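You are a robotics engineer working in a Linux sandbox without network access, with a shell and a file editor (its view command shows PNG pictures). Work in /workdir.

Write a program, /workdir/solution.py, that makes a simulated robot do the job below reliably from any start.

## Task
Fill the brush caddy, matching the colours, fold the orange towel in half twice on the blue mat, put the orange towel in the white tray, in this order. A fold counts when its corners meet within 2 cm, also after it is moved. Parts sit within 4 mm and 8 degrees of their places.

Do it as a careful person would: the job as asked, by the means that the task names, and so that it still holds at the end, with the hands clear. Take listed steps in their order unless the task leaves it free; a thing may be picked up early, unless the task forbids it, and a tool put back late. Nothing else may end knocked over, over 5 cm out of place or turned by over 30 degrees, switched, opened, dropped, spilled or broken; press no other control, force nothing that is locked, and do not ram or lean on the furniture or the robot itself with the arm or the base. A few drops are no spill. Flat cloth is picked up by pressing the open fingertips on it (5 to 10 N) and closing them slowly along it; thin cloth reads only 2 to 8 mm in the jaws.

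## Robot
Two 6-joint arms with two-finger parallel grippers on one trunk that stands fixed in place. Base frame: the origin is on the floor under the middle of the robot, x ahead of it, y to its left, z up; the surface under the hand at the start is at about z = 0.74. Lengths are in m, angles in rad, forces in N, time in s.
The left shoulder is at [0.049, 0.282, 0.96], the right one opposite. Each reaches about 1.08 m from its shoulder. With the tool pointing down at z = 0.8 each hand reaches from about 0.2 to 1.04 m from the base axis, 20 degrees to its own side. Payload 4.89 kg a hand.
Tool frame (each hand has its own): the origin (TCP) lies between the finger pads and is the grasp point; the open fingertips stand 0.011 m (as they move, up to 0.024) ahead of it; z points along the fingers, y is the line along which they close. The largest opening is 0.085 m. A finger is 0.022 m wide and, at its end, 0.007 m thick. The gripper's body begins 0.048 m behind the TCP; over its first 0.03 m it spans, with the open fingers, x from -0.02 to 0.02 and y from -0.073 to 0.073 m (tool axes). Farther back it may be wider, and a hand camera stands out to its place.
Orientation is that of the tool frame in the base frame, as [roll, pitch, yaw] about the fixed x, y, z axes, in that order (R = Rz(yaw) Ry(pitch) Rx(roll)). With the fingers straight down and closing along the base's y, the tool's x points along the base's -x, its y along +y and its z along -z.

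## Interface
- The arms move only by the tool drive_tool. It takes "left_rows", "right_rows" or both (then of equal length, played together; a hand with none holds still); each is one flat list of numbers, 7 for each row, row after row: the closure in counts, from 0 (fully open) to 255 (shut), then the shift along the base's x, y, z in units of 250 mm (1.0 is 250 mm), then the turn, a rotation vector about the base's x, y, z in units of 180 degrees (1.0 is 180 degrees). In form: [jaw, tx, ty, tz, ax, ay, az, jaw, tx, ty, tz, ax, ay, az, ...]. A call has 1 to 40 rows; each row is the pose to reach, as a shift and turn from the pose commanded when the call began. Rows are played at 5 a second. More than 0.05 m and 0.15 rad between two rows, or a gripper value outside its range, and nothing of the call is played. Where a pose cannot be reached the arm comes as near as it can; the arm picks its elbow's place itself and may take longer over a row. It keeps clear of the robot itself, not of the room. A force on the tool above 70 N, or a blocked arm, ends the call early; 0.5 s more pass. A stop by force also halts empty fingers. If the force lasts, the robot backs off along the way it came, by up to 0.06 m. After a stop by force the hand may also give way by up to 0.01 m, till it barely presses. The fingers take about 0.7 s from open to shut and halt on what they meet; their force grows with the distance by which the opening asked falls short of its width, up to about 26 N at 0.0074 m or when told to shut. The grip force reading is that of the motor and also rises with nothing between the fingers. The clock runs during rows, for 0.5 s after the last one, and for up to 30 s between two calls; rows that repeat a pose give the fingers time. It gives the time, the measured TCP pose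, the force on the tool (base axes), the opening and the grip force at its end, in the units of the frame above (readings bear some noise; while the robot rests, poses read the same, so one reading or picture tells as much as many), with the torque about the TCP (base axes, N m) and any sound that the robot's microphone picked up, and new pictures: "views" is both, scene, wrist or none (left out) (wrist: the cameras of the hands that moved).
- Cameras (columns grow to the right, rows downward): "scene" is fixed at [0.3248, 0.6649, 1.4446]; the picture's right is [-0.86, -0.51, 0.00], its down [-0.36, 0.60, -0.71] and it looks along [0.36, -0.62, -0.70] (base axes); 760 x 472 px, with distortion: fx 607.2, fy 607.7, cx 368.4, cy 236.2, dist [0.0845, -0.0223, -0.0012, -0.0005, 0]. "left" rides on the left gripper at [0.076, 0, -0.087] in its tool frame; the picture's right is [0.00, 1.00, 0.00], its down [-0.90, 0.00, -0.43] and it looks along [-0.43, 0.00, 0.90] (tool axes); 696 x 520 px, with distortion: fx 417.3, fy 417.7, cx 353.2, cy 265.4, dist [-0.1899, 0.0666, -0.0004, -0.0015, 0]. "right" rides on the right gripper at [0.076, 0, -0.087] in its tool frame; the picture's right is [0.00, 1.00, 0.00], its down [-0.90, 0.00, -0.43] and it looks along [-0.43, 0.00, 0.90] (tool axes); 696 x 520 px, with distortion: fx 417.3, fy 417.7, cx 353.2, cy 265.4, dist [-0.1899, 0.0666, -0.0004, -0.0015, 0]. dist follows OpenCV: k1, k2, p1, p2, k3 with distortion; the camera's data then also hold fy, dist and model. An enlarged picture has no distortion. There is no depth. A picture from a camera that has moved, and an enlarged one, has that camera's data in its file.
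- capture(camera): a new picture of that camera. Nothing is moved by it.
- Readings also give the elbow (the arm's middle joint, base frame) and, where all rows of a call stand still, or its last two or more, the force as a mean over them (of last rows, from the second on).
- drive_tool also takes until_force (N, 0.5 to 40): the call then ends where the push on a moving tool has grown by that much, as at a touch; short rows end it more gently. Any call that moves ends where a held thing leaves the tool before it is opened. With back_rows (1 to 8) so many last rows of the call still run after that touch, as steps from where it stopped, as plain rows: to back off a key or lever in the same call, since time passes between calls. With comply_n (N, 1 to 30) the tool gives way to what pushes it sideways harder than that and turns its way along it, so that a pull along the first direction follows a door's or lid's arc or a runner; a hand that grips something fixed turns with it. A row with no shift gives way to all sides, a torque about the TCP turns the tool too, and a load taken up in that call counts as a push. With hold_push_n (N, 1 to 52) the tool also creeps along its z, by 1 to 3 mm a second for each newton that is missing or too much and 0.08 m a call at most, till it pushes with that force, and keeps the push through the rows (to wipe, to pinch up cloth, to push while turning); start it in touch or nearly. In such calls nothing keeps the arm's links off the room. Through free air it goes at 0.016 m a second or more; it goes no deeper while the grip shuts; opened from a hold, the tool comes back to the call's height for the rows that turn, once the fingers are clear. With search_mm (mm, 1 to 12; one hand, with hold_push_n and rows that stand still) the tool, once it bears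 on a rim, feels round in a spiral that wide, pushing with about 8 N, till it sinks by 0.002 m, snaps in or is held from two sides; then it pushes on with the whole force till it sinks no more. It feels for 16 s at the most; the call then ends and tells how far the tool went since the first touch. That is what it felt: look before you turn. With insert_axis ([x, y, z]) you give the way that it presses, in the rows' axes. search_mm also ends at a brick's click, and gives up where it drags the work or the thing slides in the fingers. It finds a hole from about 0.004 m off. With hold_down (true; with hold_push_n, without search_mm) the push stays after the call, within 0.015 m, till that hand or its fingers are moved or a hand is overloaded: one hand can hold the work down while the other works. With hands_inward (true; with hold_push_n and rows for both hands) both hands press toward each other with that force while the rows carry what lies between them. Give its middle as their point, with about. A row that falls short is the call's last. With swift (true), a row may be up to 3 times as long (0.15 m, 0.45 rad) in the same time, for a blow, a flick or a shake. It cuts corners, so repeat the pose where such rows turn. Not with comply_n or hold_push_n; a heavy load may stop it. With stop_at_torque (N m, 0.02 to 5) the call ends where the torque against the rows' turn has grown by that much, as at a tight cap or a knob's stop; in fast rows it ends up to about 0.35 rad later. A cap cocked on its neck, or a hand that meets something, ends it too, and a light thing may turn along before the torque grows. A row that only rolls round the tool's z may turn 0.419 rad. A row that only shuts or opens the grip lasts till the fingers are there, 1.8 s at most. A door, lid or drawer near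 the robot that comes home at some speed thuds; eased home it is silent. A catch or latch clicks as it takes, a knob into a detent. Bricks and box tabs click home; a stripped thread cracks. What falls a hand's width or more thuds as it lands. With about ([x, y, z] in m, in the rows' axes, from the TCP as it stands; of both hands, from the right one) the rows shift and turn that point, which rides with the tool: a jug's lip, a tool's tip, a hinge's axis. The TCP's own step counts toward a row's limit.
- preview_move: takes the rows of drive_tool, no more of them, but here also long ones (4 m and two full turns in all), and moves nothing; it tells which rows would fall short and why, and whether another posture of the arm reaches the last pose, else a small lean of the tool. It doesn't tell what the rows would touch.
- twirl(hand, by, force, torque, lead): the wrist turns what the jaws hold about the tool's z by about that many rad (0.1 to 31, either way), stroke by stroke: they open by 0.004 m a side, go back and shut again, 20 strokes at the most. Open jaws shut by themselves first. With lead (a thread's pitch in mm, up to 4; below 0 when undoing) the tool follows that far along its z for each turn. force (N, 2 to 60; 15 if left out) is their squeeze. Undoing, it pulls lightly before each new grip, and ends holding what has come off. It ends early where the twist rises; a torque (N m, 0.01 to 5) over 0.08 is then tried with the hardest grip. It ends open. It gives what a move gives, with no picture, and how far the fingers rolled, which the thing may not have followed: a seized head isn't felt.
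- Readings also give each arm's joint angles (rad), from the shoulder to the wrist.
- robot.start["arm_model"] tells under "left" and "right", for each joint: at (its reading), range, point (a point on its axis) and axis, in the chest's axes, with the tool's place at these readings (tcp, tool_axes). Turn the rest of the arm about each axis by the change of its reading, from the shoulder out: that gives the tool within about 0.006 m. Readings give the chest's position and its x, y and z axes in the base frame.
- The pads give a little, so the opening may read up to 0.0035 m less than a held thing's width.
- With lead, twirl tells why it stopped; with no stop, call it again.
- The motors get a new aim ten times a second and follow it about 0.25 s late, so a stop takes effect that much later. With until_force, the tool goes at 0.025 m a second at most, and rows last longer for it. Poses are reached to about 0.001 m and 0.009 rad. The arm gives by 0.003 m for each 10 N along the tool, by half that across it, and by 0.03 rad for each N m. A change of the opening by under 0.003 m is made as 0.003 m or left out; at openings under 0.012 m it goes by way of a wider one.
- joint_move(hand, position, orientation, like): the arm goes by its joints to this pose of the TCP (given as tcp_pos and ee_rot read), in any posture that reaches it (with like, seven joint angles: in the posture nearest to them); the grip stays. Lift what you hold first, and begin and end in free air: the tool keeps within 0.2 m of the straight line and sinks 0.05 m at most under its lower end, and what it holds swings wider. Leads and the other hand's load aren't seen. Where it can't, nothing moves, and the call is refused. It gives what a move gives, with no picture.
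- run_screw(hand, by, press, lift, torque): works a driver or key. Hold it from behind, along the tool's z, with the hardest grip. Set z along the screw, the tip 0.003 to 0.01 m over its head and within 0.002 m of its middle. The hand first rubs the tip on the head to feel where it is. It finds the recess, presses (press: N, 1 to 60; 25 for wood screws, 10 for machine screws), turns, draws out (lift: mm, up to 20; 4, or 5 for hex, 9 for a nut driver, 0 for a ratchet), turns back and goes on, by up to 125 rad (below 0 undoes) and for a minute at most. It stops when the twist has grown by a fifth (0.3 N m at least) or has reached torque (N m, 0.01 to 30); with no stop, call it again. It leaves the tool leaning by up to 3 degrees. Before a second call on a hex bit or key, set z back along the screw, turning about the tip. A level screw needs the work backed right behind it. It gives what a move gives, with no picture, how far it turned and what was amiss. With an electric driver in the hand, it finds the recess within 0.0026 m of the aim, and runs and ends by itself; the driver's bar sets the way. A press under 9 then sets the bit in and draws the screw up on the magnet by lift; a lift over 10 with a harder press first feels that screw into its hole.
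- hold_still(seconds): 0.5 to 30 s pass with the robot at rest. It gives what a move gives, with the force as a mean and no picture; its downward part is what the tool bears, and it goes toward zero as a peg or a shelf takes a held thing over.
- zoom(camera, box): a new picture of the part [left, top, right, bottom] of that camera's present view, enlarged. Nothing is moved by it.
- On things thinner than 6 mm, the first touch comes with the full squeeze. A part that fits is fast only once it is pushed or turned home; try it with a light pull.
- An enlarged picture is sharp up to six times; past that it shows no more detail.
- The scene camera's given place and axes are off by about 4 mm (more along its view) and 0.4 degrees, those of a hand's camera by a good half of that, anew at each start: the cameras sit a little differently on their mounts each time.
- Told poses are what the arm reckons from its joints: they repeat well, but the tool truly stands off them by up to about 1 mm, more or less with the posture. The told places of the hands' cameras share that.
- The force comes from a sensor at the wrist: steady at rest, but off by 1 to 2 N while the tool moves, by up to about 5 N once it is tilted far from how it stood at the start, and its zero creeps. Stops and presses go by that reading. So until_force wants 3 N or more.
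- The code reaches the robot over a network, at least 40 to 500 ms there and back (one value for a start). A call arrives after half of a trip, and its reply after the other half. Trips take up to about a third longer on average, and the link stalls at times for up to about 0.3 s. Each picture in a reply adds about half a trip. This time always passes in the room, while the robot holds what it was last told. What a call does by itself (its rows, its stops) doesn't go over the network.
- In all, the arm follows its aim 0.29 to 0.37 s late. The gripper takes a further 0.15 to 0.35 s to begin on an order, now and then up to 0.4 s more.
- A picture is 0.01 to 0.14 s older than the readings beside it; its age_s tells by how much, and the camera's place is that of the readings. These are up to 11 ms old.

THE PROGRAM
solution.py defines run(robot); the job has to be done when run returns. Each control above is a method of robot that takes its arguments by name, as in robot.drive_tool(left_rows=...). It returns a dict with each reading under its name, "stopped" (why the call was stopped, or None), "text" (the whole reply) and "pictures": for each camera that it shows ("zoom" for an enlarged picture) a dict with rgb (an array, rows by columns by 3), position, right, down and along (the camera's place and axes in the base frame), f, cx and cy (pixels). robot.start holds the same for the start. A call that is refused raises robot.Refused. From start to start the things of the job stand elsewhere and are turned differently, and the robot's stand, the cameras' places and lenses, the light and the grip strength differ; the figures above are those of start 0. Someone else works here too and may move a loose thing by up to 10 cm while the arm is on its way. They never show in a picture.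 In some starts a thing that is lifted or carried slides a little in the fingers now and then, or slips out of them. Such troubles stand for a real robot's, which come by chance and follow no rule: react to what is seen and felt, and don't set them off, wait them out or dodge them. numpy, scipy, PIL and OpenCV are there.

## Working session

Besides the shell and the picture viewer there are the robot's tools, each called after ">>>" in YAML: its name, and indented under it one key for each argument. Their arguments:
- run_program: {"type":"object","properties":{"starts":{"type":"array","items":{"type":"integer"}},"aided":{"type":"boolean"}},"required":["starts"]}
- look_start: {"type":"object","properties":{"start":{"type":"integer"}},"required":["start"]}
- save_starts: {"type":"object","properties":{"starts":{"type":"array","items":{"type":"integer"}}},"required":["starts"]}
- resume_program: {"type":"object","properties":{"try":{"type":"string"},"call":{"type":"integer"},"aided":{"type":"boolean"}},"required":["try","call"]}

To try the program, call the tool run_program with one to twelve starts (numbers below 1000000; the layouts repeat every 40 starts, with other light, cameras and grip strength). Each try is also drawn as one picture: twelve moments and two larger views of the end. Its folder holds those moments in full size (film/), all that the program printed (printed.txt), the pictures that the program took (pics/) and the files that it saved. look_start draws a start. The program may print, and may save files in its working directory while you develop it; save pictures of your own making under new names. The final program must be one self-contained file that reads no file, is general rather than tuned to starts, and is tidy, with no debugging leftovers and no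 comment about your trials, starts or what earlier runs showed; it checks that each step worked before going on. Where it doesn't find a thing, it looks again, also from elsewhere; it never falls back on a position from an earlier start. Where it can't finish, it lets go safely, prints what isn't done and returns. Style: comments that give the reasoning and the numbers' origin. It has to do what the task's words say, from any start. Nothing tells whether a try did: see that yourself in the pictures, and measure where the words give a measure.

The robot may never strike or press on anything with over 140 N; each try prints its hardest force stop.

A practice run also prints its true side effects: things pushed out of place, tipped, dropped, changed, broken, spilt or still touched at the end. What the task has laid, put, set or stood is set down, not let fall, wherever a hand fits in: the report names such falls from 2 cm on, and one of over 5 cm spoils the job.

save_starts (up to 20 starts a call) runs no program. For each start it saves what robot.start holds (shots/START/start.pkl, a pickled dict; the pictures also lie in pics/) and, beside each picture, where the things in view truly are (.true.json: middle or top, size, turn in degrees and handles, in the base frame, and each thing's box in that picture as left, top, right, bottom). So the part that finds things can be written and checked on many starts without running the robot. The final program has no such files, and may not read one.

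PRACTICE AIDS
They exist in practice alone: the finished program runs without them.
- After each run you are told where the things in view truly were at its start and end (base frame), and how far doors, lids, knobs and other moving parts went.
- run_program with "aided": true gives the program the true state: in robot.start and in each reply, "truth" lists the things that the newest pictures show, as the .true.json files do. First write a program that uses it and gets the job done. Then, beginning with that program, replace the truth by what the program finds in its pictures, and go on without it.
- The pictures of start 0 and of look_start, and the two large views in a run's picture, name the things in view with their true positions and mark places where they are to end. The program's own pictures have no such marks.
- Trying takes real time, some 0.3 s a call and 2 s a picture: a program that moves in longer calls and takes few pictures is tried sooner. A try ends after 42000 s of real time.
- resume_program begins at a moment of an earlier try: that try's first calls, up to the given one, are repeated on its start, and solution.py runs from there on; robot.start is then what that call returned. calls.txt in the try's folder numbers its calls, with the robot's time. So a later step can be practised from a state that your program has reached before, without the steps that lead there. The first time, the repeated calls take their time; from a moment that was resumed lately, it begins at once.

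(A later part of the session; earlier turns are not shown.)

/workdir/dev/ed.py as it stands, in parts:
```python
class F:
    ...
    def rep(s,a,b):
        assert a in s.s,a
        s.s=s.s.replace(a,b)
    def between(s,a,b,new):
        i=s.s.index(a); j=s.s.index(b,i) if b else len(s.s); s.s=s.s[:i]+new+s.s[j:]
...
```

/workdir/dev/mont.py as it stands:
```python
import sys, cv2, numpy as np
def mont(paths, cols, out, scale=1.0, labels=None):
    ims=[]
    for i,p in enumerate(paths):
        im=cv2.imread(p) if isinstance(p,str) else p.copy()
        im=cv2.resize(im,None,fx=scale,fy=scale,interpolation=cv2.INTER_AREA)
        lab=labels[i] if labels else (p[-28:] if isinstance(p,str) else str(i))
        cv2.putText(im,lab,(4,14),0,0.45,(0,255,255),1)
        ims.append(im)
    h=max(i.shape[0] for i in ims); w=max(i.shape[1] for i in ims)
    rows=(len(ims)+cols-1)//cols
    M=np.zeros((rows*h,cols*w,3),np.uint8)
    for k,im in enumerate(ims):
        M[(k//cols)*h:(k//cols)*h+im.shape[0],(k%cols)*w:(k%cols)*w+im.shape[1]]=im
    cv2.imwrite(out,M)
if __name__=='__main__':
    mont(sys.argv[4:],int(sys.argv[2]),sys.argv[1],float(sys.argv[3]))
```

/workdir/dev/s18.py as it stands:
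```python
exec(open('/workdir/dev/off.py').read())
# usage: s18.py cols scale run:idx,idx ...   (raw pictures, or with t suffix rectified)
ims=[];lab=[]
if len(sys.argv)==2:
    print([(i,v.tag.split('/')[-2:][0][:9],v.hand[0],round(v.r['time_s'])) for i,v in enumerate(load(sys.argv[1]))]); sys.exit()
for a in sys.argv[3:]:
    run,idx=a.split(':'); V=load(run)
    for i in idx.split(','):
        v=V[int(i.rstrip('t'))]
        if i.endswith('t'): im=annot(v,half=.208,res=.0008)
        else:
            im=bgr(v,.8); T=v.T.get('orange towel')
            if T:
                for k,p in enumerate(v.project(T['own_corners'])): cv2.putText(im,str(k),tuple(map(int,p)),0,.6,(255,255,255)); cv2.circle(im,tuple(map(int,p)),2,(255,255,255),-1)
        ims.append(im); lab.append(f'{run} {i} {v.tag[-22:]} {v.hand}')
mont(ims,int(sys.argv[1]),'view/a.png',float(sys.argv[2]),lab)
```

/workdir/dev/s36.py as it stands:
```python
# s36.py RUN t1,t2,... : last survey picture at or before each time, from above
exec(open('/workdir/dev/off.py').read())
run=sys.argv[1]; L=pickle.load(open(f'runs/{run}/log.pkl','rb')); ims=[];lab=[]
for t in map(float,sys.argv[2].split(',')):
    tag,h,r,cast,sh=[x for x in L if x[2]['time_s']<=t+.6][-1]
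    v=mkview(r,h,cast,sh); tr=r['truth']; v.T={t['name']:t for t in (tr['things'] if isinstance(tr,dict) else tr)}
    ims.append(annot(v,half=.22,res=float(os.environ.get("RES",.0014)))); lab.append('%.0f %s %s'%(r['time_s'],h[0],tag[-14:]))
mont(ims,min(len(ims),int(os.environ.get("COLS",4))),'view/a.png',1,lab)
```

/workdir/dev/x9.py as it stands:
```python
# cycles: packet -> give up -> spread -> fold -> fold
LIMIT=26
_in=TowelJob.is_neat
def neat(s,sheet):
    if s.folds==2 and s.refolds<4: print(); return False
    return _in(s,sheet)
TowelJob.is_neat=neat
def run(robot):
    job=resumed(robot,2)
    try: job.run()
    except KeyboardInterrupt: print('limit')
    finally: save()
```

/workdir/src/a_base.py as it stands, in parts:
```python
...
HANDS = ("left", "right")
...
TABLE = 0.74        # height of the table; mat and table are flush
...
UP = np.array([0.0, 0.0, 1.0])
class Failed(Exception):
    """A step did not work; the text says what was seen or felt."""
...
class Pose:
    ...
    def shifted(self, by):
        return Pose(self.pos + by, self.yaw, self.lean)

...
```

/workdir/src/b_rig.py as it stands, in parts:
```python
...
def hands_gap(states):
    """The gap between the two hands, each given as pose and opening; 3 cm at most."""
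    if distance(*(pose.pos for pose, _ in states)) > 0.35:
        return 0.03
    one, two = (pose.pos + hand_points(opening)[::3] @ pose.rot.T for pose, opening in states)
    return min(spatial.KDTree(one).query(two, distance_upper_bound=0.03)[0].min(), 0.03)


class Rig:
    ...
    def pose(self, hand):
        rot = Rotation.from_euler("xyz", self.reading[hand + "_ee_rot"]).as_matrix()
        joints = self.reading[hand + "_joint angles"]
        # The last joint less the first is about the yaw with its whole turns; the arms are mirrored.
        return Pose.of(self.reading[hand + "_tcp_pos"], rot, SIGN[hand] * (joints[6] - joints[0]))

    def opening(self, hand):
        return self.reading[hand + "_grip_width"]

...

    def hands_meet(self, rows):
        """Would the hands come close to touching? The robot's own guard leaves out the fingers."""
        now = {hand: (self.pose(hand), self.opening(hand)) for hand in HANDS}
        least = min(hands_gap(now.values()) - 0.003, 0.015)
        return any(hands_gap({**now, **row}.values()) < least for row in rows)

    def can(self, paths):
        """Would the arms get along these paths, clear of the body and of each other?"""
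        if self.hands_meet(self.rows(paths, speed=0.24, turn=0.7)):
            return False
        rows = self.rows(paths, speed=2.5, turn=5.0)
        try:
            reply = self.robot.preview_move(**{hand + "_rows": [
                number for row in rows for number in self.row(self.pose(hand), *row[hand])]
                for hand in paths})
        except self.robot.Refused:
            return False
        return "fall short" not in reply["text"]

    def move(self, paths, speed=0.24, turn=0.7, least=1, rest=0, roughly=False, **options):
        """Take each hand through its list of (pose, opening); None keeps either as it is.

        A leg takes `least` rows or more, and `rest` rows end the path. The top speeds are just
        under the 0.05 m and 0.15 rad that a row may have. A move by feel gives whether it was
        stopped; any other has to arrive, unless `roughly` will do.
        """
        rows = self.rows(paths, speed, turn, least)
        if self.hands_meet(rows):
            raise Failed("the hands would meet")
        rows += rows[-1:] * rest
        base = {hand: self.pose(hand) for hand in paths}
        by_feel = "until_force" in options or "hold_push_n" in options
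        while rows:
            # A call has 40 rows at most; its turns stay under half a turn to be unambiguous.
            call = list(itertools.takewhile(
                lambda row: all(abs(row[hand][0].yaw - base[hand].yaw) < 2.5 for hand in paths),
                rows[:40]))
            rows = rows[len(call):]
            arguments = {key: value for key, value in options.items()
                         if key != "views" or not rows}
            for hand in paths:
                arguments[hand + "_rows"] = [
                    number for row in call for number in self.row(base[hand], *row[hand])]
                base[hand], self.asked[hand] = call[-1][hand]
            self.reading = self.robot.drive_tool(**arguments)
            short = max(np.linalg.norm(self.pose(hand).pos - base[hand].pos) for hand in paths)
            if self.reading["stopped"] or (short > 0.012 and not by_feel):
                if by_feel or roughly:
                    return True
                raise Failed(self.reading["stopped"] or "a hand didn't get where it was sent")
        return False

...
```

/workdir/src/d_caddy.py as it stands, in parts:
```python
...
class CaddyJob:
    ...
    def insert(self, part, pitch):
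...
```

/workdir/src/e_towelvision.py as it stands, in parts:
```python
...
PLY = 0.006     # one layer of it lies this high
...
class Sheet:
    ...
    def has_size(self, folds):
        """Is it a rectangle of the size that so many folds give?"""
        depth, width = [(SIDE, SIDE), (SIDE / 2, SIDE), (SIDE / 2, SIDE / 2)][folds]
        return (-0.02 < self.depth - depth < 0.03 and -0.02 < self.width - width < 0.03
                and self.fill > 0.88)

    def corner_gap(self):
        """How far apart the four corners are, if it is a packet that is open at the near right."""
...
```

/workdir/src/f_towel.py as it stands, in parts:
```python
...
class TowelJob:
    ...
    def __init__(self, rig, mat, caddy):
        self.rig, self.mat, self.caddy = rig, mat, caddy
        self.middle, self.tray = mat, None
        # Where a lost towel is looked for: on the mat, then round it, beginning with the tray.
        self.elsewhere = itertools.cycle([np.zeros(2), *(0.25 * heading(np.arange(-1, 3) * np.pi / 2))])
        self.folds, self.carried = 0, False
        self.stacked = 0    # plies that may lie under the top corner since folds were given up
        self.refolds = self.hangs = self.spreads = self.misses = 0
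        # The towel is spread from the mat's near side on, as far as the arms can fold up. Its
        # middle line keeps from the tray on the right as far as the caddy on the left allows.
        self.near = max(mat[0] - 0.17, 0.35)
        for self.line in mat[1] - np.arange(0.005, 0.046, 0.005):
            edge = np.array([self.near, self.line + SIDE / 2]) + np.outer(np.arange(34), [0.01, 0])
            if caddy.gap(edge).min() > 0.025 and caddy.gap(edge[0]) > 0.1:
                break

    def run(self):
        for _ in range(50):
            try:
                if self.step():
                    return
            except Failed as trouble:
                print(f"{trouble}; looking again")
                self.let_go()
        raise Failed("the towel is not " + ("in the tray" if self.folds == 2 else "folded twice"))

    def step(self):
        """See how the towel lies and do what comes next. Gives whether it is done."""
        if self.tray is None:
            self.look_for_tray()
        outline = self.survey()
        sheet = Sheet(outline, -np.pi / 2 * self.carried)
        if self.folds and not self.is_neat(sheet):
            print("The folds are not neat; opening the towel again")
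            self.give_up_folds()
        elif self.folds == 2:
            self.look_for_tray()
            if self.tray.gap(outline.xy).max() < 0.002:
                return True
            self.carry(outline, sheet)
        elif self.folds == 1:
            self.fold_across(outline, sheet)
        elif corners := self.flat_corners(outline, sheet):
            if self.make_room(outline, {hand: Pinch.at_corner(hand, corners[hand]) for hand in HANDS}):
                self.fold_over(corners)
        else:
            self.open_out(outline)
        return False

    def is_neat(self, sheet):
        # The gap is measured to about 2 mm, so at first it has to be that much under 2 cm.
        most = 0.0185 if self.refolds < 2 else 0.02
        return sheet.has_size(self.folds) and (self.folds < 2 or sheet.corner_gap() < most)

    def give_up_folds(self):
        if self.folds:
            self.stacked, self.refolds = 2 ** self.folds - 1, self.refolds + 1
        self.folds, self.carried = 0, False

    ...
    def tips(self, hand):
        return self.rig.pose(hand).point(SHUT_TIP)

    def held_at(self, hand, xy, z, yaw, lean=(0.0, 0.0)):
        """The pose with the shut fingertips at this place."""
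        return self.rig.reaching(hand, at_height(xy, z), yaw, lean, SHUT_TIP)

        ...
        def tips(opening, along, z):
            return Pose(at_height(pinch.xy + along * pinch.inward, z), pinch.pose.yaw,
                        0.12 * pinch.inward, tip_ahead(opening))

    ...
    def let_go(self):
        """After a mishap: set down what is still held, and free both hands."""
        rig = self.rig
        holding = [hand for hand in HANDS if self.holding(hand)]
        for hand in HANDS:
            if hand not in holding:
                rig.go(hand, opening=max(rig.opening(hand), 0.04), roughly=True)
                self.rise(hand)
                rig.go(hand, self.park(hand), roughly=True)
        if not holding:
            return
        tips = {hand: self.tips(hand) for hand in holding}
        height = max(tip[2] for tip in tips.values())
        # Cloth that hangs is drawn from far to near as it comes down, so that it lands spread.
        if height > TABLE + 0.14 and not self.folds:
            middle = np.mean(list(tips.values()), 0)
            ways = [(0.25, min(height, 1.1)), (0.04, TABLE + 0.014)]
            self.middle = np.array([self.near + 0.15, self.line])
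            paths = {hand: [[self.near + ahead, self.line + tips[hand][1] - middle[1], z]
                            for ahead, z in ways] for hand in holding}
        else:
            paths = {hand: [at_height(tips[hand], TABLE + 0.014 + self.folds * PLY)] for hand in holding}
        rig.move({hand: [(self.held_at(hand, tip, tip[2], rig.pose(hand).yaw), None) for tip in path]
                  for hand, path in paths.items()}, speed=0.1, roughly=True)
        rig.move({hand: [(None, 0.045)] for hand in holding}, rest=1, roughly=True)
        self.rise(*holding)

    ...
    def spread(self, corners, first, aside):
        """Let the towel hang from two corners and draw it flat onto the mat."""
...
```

```bash
cd /workdir && cat dev/ed.py && cat > /tmp/e.py <<'EOF'
import sys; sys.path.insert(0,'dev')
from ed import F
with F('src/b_rig.py') as f:
    f.between('    def hands_meet(self, rows):','    def can(self, paths):','''    def clear_rows(self, rows):
        """So many of the rows keep the hands apart. The robot's own guard leaves out the fingers."""
        now = {hand: (self.pose(hand), self.opening(hand)) for hand in HANDS}
        least = min(hands_gap(now.values()) - 0.003, 0.015)
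        return list(itertools.takewhile(lambda row: hands_gap({**now, **row}.values()) > least, rows))

''')
    f.rep('''        if self.hands_meet(self.rows(paths, speed=0.24, turn=0.7)):
            return False
''','''        rows = self.rows(paths, speed=0.24, turn=0.7)
        if len(self.clear_rows(rows)) < len(rows):
            return False
''')
    f.rep('''        rows = self.rows(paths, speed, turn, least)
        if self.hands_meet(rows):
            raise Failed("the hands would meet")
''','''        wanted = self.rows(paths, speed, turn, least)
        rows = self.clear_rows(wanted)
        if len(rows) < len(wanted) and not roughly:
            raise Failed("the hands would meet")
''')
    f.rep('''                base[hand], self.asked[hand] = call[-1][hand]
            self.reading = self.robot.drive_tool(**arguments)
''','''            try:
                self.reading = self.robot.drive_tool(**arguments)
            except self.robot.Refused as refusal:
                raise Failed(f"a move was refused: {refusal}") from None
            for hand in paths:
                base[hand], self.asked[hand] = call[-1][hand]
''')
with F('src/f_towel.py') as f:
    f.between('    def run(self):','    def step(self):','''    def run(self):
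        # From a heap to the tray it takes five steps, and about eight more to begin again.
        for self.steps_left in range(60, 0, -1):
            try:
                if self.step():
                    break
            except Failed as trouble:
                print(f"{trouble}; looking again")
                self.let_go()
        else:
            raise Failed("the towel is not " + ("in the tray" if self.folds == 2 else "folded twice"))
        if self.gap > 0.02:
            raise Failed(f"the towel is in the tray, but with its corners {self.gap:.3f} m apart")

''')
    f.between('    def is_neat(self, sheet):','    def give_up_folds','''    def is_neat(self, sheet):
        if self.folds < 2 or not sheet.has_size(2):
            return sheet.has_size(self.folds)
        # The gap is measured to about 2 mm, so at first it has to be that much under 2 cm.
        # A packet that there is no time to do again is kept as it is.
        self.gap = sheet.corner_gap()
        return self.gap < (0.0185 if self.refolds < 2 else 0.02) or self.steps_left < 15

''')
    f.rep('''        self.folds, self.carried = 0, False
        self.stacked = 0 ''','''        self.folds, self.carried, self.gap = 0, False, None
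        self.stacked = 0 ''')
    f.between('''        tips = {hand: self.tips(hand) for hand in holding}
        height''','''        rig.move({hand: [(None, 0.045)]''','''        tips = {hand: self.tips(hand) for hand in holding}
        middle = np.mean(list(tips.values()), 0)
        if middle[2] > TABLE + 0.14 and not self.folds:
            # Cloth that hangs is drawn from far to near as it comes down, so that it lands spread.
            self.middle = np.array([self.near + 0.15, self.line])
            rig.move({hand: [(self.held_at(hand, tips[hand][:2] - middle[:2] + [self.near + ahead, self.line],
                                           z, rig.pose(hand).yaw), None)
                             for ahead, z in ((0.25, min(middle[2], 1.1)), (0.04, TABLE + 0.03))]
                      for hand in holding}, speed=0.1, roughly=True)
        low = TABLE + 0.014 + self.folds * PLY
        rig.move({hand: [(rig.pose(hand).shifted((low - self.tips(hand)[2]) * UP), None)]
                  for hand in holding}, speed=0.05, until_force=8, roughly=True)
''')
EOF
python /tmp/e.py && sed -n '/def let_go/,/# ---.*spreading/p' src/f_towel.py
```

```text
class F:
    def __init__(s,p): s.p=p; s.s=open(p).read()
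    def rep(s,a,b):
        assert a in s.s,a
        s.s=s.s.replace(a,b)
    def between(s,a,b,new):
        i=s.s.index(a); j=s.s.index(b,i) if b else len(s.s); s.s=s.s[:i]+new+s.s[j:]
    def __enter__(s): return s
    def __exit__(s,t,*a):
        if not t: open(s.p,'w').write(s.s)
    def let_go(self):
        """After a mishap: set down what is still held, and free both hands."""
        rig = self.rig
        holding = [hand for hand in HANDS if self.holding(hand)]
        for hand in HANDS:
            if hand not in holding:
                rig.go(hand, opening=max(rig.opening(hand), 0.04), roughly=True)
                self.rise(hand)
                rig.go(hand, self.park(hand), roughly=True)
        if not holding:
            return
        tips = {hand: self.tips(hand) for hand in holding}
        middle = np.mean(list(tips.values()), 0)
        if middle[2] > TABLE + 0.14 and not self.folds:
            # Cloth that hangs is drawn from far to near as it comes down, so that it lands spread.
            self.middle = np.array([self.near + 0.15, self.line])
            rig.move({hand: [(self.held_at(hand, tips[hand][:2] - middle[:2] + [self.near + ahead, self.line],
                                           z, rig.pose(hand).yaw), None)
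                             for ahead, z in ((0.25, min(middle[2], 1.1)), (0.04, TABLE + 0.03))]
                      for hand in holding}, speed=0.1, roughly=True)
        low = TABLE + 0.014 + self.folds * PLY
        rig.move({hand: [(rig.pose(hand).shifted((low - self.tips(hand)[2]) * UP), None)]
                  for hand in holding}, speed=0.05, until_force=8, roughly=True)
        rig.move({hand: [(None, 0.045)] for hand in holding}, rest=1, roughly=True)
        self.rise(*holding)

    # ------------------------------------------------------------ spreading
```

```bash
cd /workdir && cat src/*.py dev/hooks.py dev/tail5.py dev/x9.py > solution.py && python -c "import ast;ast.parse(open('solution.py').read())"
```

```text
(no output)
```

>>> resume_program:
  try: "058_start96"
  call: 144
  aided: true

```text
start 96: the program ran to its end; ended at 1024 s after 309 calls; force stops 0; side effects: none; picture: runs/065_start96/film.png
truly, at the start (base frame, m): brush caddy middle [0.829, 0.141, 0.758], turned -81.0 degrees; red dauber brush middle [0.624, 0.354, 0.784], turned 154.0 degrees; green dauber brush middle [0.711, 0.254, 0.784], turned 159.0 degrees; yellow dauber brush middle [0.697, 0.153, 0.784], turned 42.0 degrees; black dauber brush middle [0.68, 0.338, 0.784], turned -162.0 degrees; teal bottle middle [0.614, 0.223, 0.79], turned -31.0 degrees; purple bottle middle [0.568, 0.163, 0.79], turned -85.0 degrees; orange towel middle [0.845, -0.115, 0.759], its own corners [[0.796, -0.014, 0.743], [0.762, -0.122, 0.743], [0.825, -0.258, 0.743], [0.844, -0.037, 0.775]], 32% lying open; blue mat top [0.745, -0.08, 0.74], turned 90.0 degrees; tray top [0.705, -0.43, 0.744], turned -90.0 degrees; white tray middle [0.705, -0.43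, 0.755], turned -90.0 degrees
truly, at the end (base frame, m): brush caddy middle [0.828, 0.141, 0.758], turned -81.0 degrees; red dauber brush middle [0.792, 0.192, 0.792], turned 143.0 degrees; green dauber brush middle [0.8, 0.136, 0.792], turned 117.0 degrees; yellow dauber brush middle [0.809, 0.081, 0.792], turned 4.0 degrees; black dauber brush middle [0.855, 0.145, 0.792], turned -150.0 degrees; teal bottle middle [0.847, 0.201, 0.798], turned -82.0 degrees; purple bottle middle [0.864, 0.09, 0.798], turned -92.0 degrees; orange towel middle [0.563, -0.03, 0.761], its own corners [[0.683, -0.022, 0.762], [0.592, -0.057, 0.768], [0.614, -0.164, 0.743], [0.636, -0.077, 0.743]], 28% lying open; blue mat top [0.745, -0.08, 0.74], turned 90.0 degrees; tray top [0.705, -0.43, 0.744], turned -90.0 degrees
t323 f2 (3,10)(0,-6)(-2,-1)(-3,-3) max 16 est 19 | 
The folds are not neat; opening the towel again
t328 open 0.26 162x171 0.95 | hang 1 peel3+ t362 open 0.66 434x198 0.75 | shove [-0.03 -0.02]  t376 open 0.65 432x192 0.77 | hang 2 peel1- peel1+ t419 open 0.59 437x193 0.67 | spread 2? 3? t472 open 0.69 274x316 0.78 | shove [ 0.09 -0.01] 0.4 t488 open 0.67 257x334 0.77 | shove [0.01 0.  ] -0.0 t501 open 0.66 260x335 0.74 | shove [ 0.01 -0.  ] -0.1 t513 open 0.65 262x333 0.74 | shove [ 0.01 -0.  ] -0.1 t526 open 0.65 263x332 0.73 | shove [ 0. -0.] -0.1 t538 open 0.65 263x331 0.73 | shove [0. 0.] -0.1 t551 open 0.65 262x331 0.73 | shove [ 0. -0.] -0.1 t563 open 0.65 262x332 0.73 | shove [0. 0.] -0.1 t576 open 0.65 262x331 0.73 | hang 0 t611 open 0.55 413x217 0.60 | spread 0 1? the hands would meet; looking again
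t647 open 0.53 407x207 0.62 | spread 0 1? the hands would meet; looking again
t685 open 0.54 400x203 0.64 | hang 2 peel1+ t722 open 0.49 391x173 0.70 | spread 2 1 the hands would meet; looking again
t756 open 0.49 351x180 0.75 | hang 2 t788 open 0.56 440x190 0.66 | shove [-0.03 -0.08]  t803 open 0.56 419x208 0.62 | hang 0 peel1- peel1- t854 open 0.54 428x178 0.69 | hang 2 t890 open 0.46 413x194 0.54 | spread 2 3? t939 open 0.96 323x305 0.95 | shove [0.05 0.04] 1.5 t957 open 0.68 300x281 0.78 | hang None t991 open 0.28 217x177 0.76 | hang None t1024 open 0.28 197x223 0.62 | limit
```

```bash
cd /workdir && RES=.0012 COLS=5 python dev/s36.py 065_start96 362,419,472,488,576,611,685,722,756,788,854,890,939,957,991
```

```text
(no output)
```

View /workdir/view/a.png

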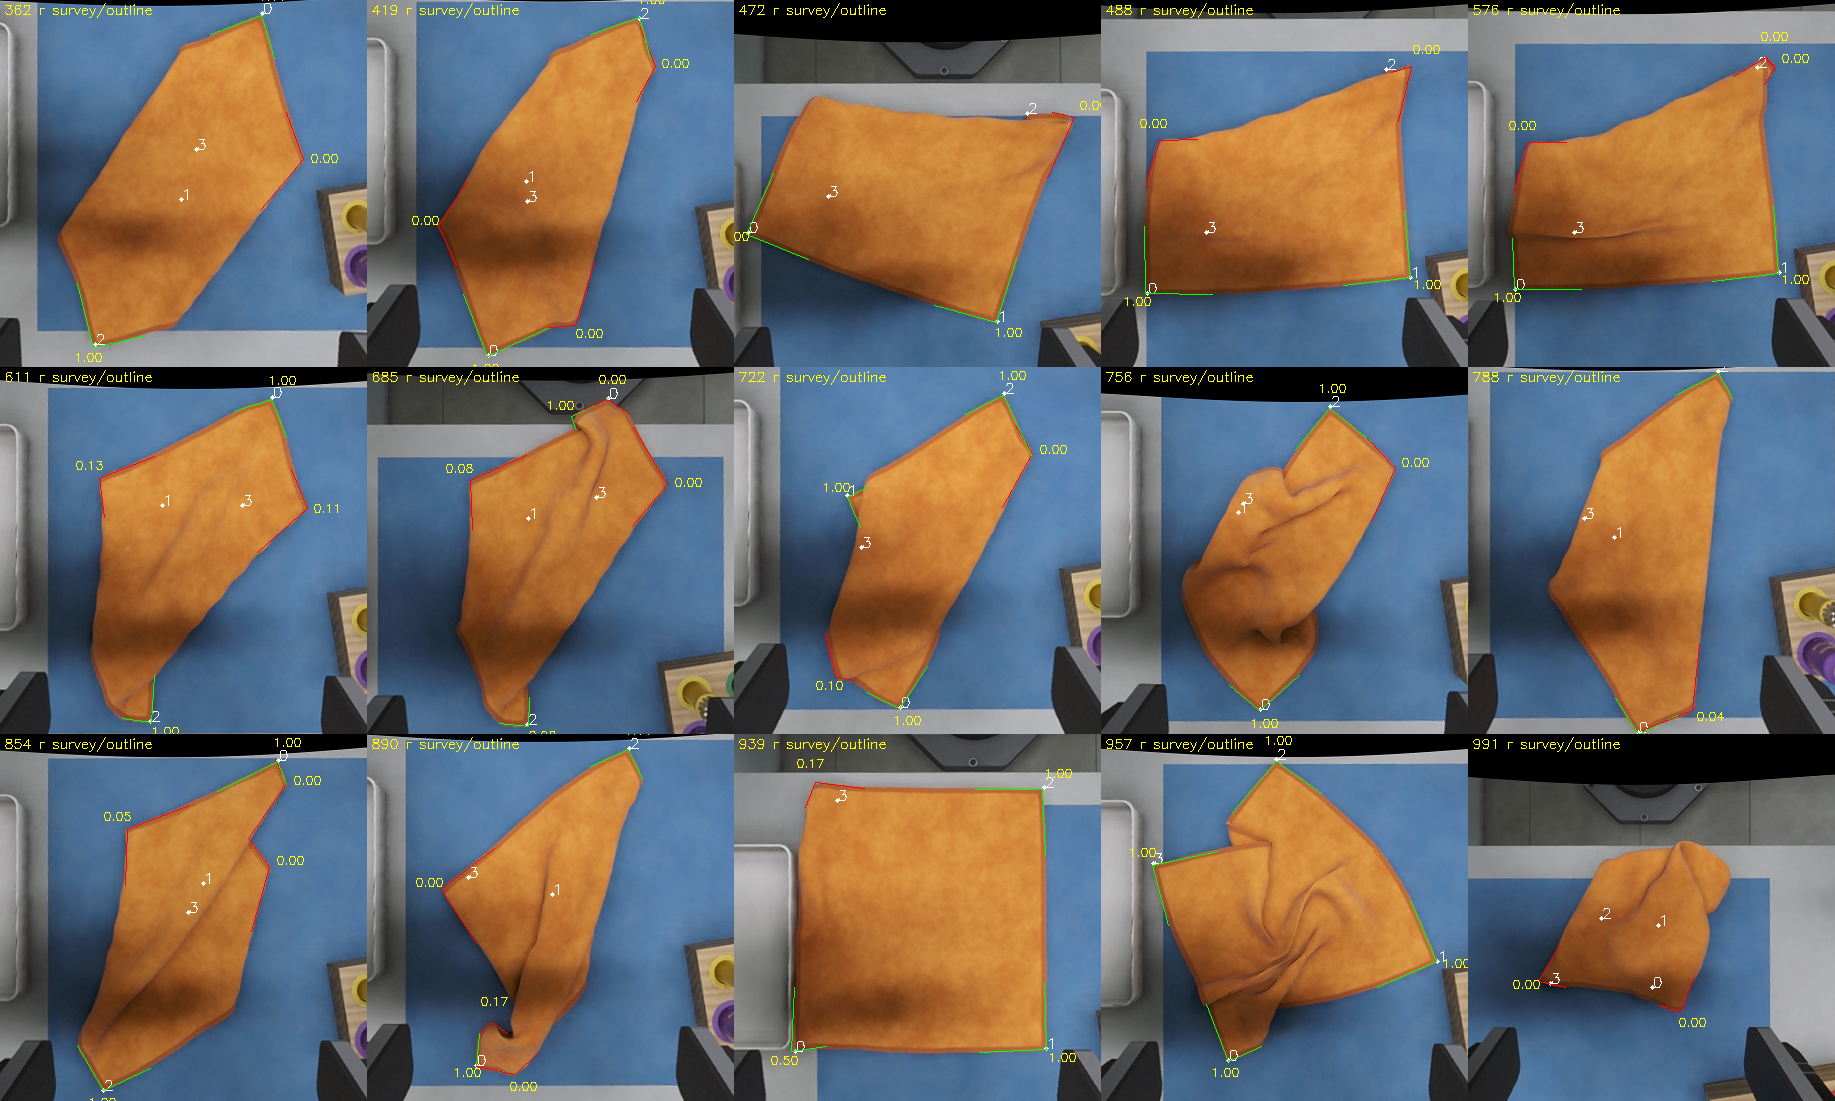

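```bash
cd /workdir && cat dev/x10.py; cat runs/063*/printed.txt; ls runs | tail -12; cat dev/off.py; python dev/s18.py 063_start96
```

```text
def run(robot):
    job=resumed(robot,0); rig=job.rig; hand='right'
    job.tray=Tray(job.mat+[-.04,-.35],0); job.stacked=3
    todo=[90,135,45,180,90,135,45,-90,-135,-45,-90,225,90,135]
    try:
      outline=_sv(job)
      for n in range(14):
        try:
            true=sorted((c for c in outline.corners() if c.score>.4),key=lambda c:-min(*c.lengths,.05)-.001*np.sin(7*n+c.xy[0]*99))
            true=[c for c in true if job.room(hand,Pinch.at_corner(hand,c))>.006] or sorted(outline.corners(),key=lambda c:c.xy[0])
            pinch=job.aim(hand,true[0]); name=nm(job,true[0])
            job.take_top(hand,pinch,job.stacked); job.stacked=0
            end,axis=np.array([job.near+.01,job.line+.09]),heading(-.5)
            Y=lambda tw:wrap(bearing(axis)+np.radians(tw)+pinch.pose.yaw-bearing(pinch.inward))
            tw=next((t for t in todo if abs(Y(t))<2.25),None)
            if tw is None: tw=next(t for t in (90,-90) if abs(Y(t))<2.25)
            else: todo.remove(tw)
            yaw=Y(tw)
            rig.go(hand,job.above(hand,rig.pose(hand),.2),*(job.held_at(hand,end+a*axis,TABLE+z,yaw) for a,z in ((.2,.46),(.36,.45))),speed=.15,rest=8)
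            rig.go(hand,*(job.held_at(hand,end+a*axis,TABLE+z,yaw) for a,z in ((.36,.39),(.05,.05),(0,.012))),speed=.12)
            job.smooth_out({hand:turned(axis,np.radians(tw))}); job.middle=end+.17*axis
        except Failed as e:
            print(e); job.let_go(); tw=name=None
        outline=_sv(job)
        print(n,name,'tw',tw,'t%.0f'%rig.reading['time_s'],'%.2f'%(outline.area/SIDE**2),[nm(job,c) for c in outline.corners() if c.score>.4])
    finally: save()
peel3+ 0 1 tw 90 t353 0.39 ['1?']
1 1? tw 135 t385 0.36 ['2']
2 2 tw 45 t420 0.32 []
3 2? tw 180 t457 0.53 ['2']
4 2 tw 45 t489 0.51 ['2']
5 2 tw 90 t523 0.53 ['1', '2']
6 2 tw 135 t556 0.39 ['2']
7 2 tw -135 t595 0.49 ['0', '2']
8 2 tw 225 t633 0.46 ['1', '2']
9 1 tw 90 t668 0.34 []
10 1 tw 135 t704 0.37 []
11 1 tw 90 t737 0.38 ['3', '1']
12 3 tw 90 t770 0.53 ['1', '3']
13 3 tw -90 t801 0.57 ['1', '0', '3']
058_start91
058_start92
058_start96
058_start98
058_start99
059_start96
060_start96
061_start96
062_start96
063_start96
064_start96
065_start96
import sys,glob,pickle,json,time
sys.path.insert(0,'/workdir/dev')
from geo import truth,start
from mont import mont
import os
for f in sorted(glob.glob('/workdir/src/*.py')): exec(compile(open(f).read(),f,'exec'))
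np.set_printoptions(precision=4,suppress=True,linewidth=200)
def mkview(reply,h,cast=None,shift=np.zeros(3)):
    p=reply['pictures'][h]
    tool=Pose.of(reply[h+'_tcp_pos'],Rotation.from_euler('xyz',reply[h+'_ee_rot']).as_matrix(),0)
    return View(p,tool,reply[h+'_grip_width'],white_balance(p['rgb']) if cast is None else cast,shift)
def bgr(v,g=1.): return (np.clip(v.rgb[...,::-1]/255,0,1)**g*255).astype(np.uint8).copy()
def calview(reply,h,cast=None):
    v=mkview(reply,h,cast); sh,sure=camera_shift(v); v=mkview(reply,h,cast,sh); v.sh=sh; v.sure=sure; return v
def tname(p): return p.name.replace('brush','dauber brush')
def load(run):
    out=[]
    for tag,h,r,cast,sh in pickle.load(open(f'/workdir/runs/{run}/log.pkl','rb')):
        v=mkview(r,h,cast,sh); v.tag=tag; v.hand=h; v.r=r
        tr=r.get('truth') or []; v.T={t['name']:t for t in (tr['things'] if isinstance(tr,dict) else tr)}; out.append(v)
    return out
def shade(v,g=.8):
    im=bgr(v,g); im[v.free<.5]=im[v.free<.5]//2+np.array([40,0,40],np.uint8); return im
def top(v,c,half,res,z=TABLE+.005,g=.8):
    G=Grid(np.array(c),half,res); uv=v.project(at_height(G.xy,z)).astype('f4')
    return cv2.remap(bgr(v,g),uv[...,0],uv[...,1],cv2.INTER_CUBIC),G
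def gpx(G,xy): return tuple(map(int,((np.array(xy[:2])-G.xy[0,0])/G.step)[::-1].round()))
def annot(v,c=None,half=.18,res=.001,cands=True):
    T=v.T.get('orange towel'); c=T['centre'] if c is None else c
    im,G=top(v,c,half,res)
    if T:
        for i,p in enumerate(T['own_corners']):
            p=np.array(p); q=v.origin+(p-v.origin)*(v.origin[2]-.745)/(v.origin[2]-p[2])
            cv2.putText(im,str(i),gpx(G,q),0,.5,(255,255,255)); cv2.circle(im,gpx(G,q),2,(255,255,255),-1)
    if cands:
        try:
            for k in Outline(v,np.array(c[:2])).corners():
                for l,n in zip(k.legs,k.lengths): cv2.line(im,gpx(G,k.xy),gpx(G,k.xy+l*n),(0,255,0) if k.score>.2 else (0,0,255),1)
                cv2.putText(im,'%.2f'%k.score,gpx(G,k.xy-unit(k.legs[0]+k.legs[1])*.02+[0,-.012]),0,.4,(0,255,255))
        except Failed: pass
    return im
def moves(run): return pickle.load(open(f'/workdir/runs/{run}/moves.pkl','rb'))
[(0, 'survey', 'r', 320), (1, 'survey', 'r', 320), (2, 'survey', 'r', 321), (3, 'survey', 'r', 321), (4, 'aim', 'r', 324), (5, 'aim', 'r', 324), (6, 'survey', 'r', 352), (7, 'survey', 'r', 352), (8, 'survey', 'r', 353), (9, 'survey', 'r', 353), (10, 'aim', 'r', 356), (11, 'aim', 'r', 356), (12, 'survey', 'r', 384), (13, 'survey', 'r', 384), (14, 'survey', 'r', 385), (15, 'survey', 'r', 385), (16, 'aim', 'r', 387), (17, 'aim', 'r', 387), (18, 'survey', 'r', 419), (19, 'survey', 'r', 419), (20, 'survey', 'r', 420), (21, 'survey', 'r', 420), (22, 'aim', 'r', 423), (23, 'aim', 'r', 423), (24, 'survey', 'r', 457), (25, 'survey', 'r', 457), (26, 'aim', 'r', 459), (27, 'aim', 'r', 459), (28, 'survey', 'r', 489), (29, 'survey', 'r', 489), (30, 'aim', 'r', 493), (31, 'aim', 'r', 493), (32, 'survey', 'r', 522), (33, 'survey', 'r', 522), (34, 'survey', 'r',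 523), (35, 'survey', 'r', 523), (36, 'aim', 'r', 527), (37, 'aim', 'r', 527), (38, 'survey', 'r', 556), (39, 'survey', 'r', 556), (40, 'aim', 'r', 560), (41, 'aim', 'r', 560), (42, 'survey', 'r', 594), (43, 'survey', 'r', 594), (44, 'survey', 'r', 595), (45, 'survey', 'r', 595), (46, 'aim', 'r', 599), (47, 'aim', 'r', 599), (48, 'survey', 'r', 633), (49, 'survey', 'r', 633), (50, 'aim', 'r', 637), (51, 'aim', 'r', 637), (52, 'survey', 'r', 667), (53, 'survey', 'r', 667), (54, 'survey', 'r', 668), (55, 'survey', 'r', 668), (56, 'aim', 'r', 672), (57, 'aim', 'r', 672), (58, 'survey', 'r', 702), (59, 'survey', 'r', 702), (60, 'survey', 'r', 704), (61, 'survey', 'r', 704), (62, 'aim', 'r', 707), (63, 'aim', 'r', 707), (64, 'survey', 'r', 736), (65, 'survey', 'r', 736), (66, 'survey', 'r', 737), (67, 'survey', 'r', 737), (68, 'aim', 'r', 741), (69, 'aim', 'r', 741), (70, 'survey', 'r', 770), (71, 'survey', 'r', 770), (72, 'aim', 'r', 773), (73, 'aim', 'r', 773), (74, 'survey', 'r', 801), (75, 'survey', 'r', 801)]
```

```bash
cd /workdir && RES=.0015 COLS=5 python dev/s36.py 063_start96 353,385,420,457,489,523,556,595,633,668,704,737,770,801
```

```text
(no output)
```

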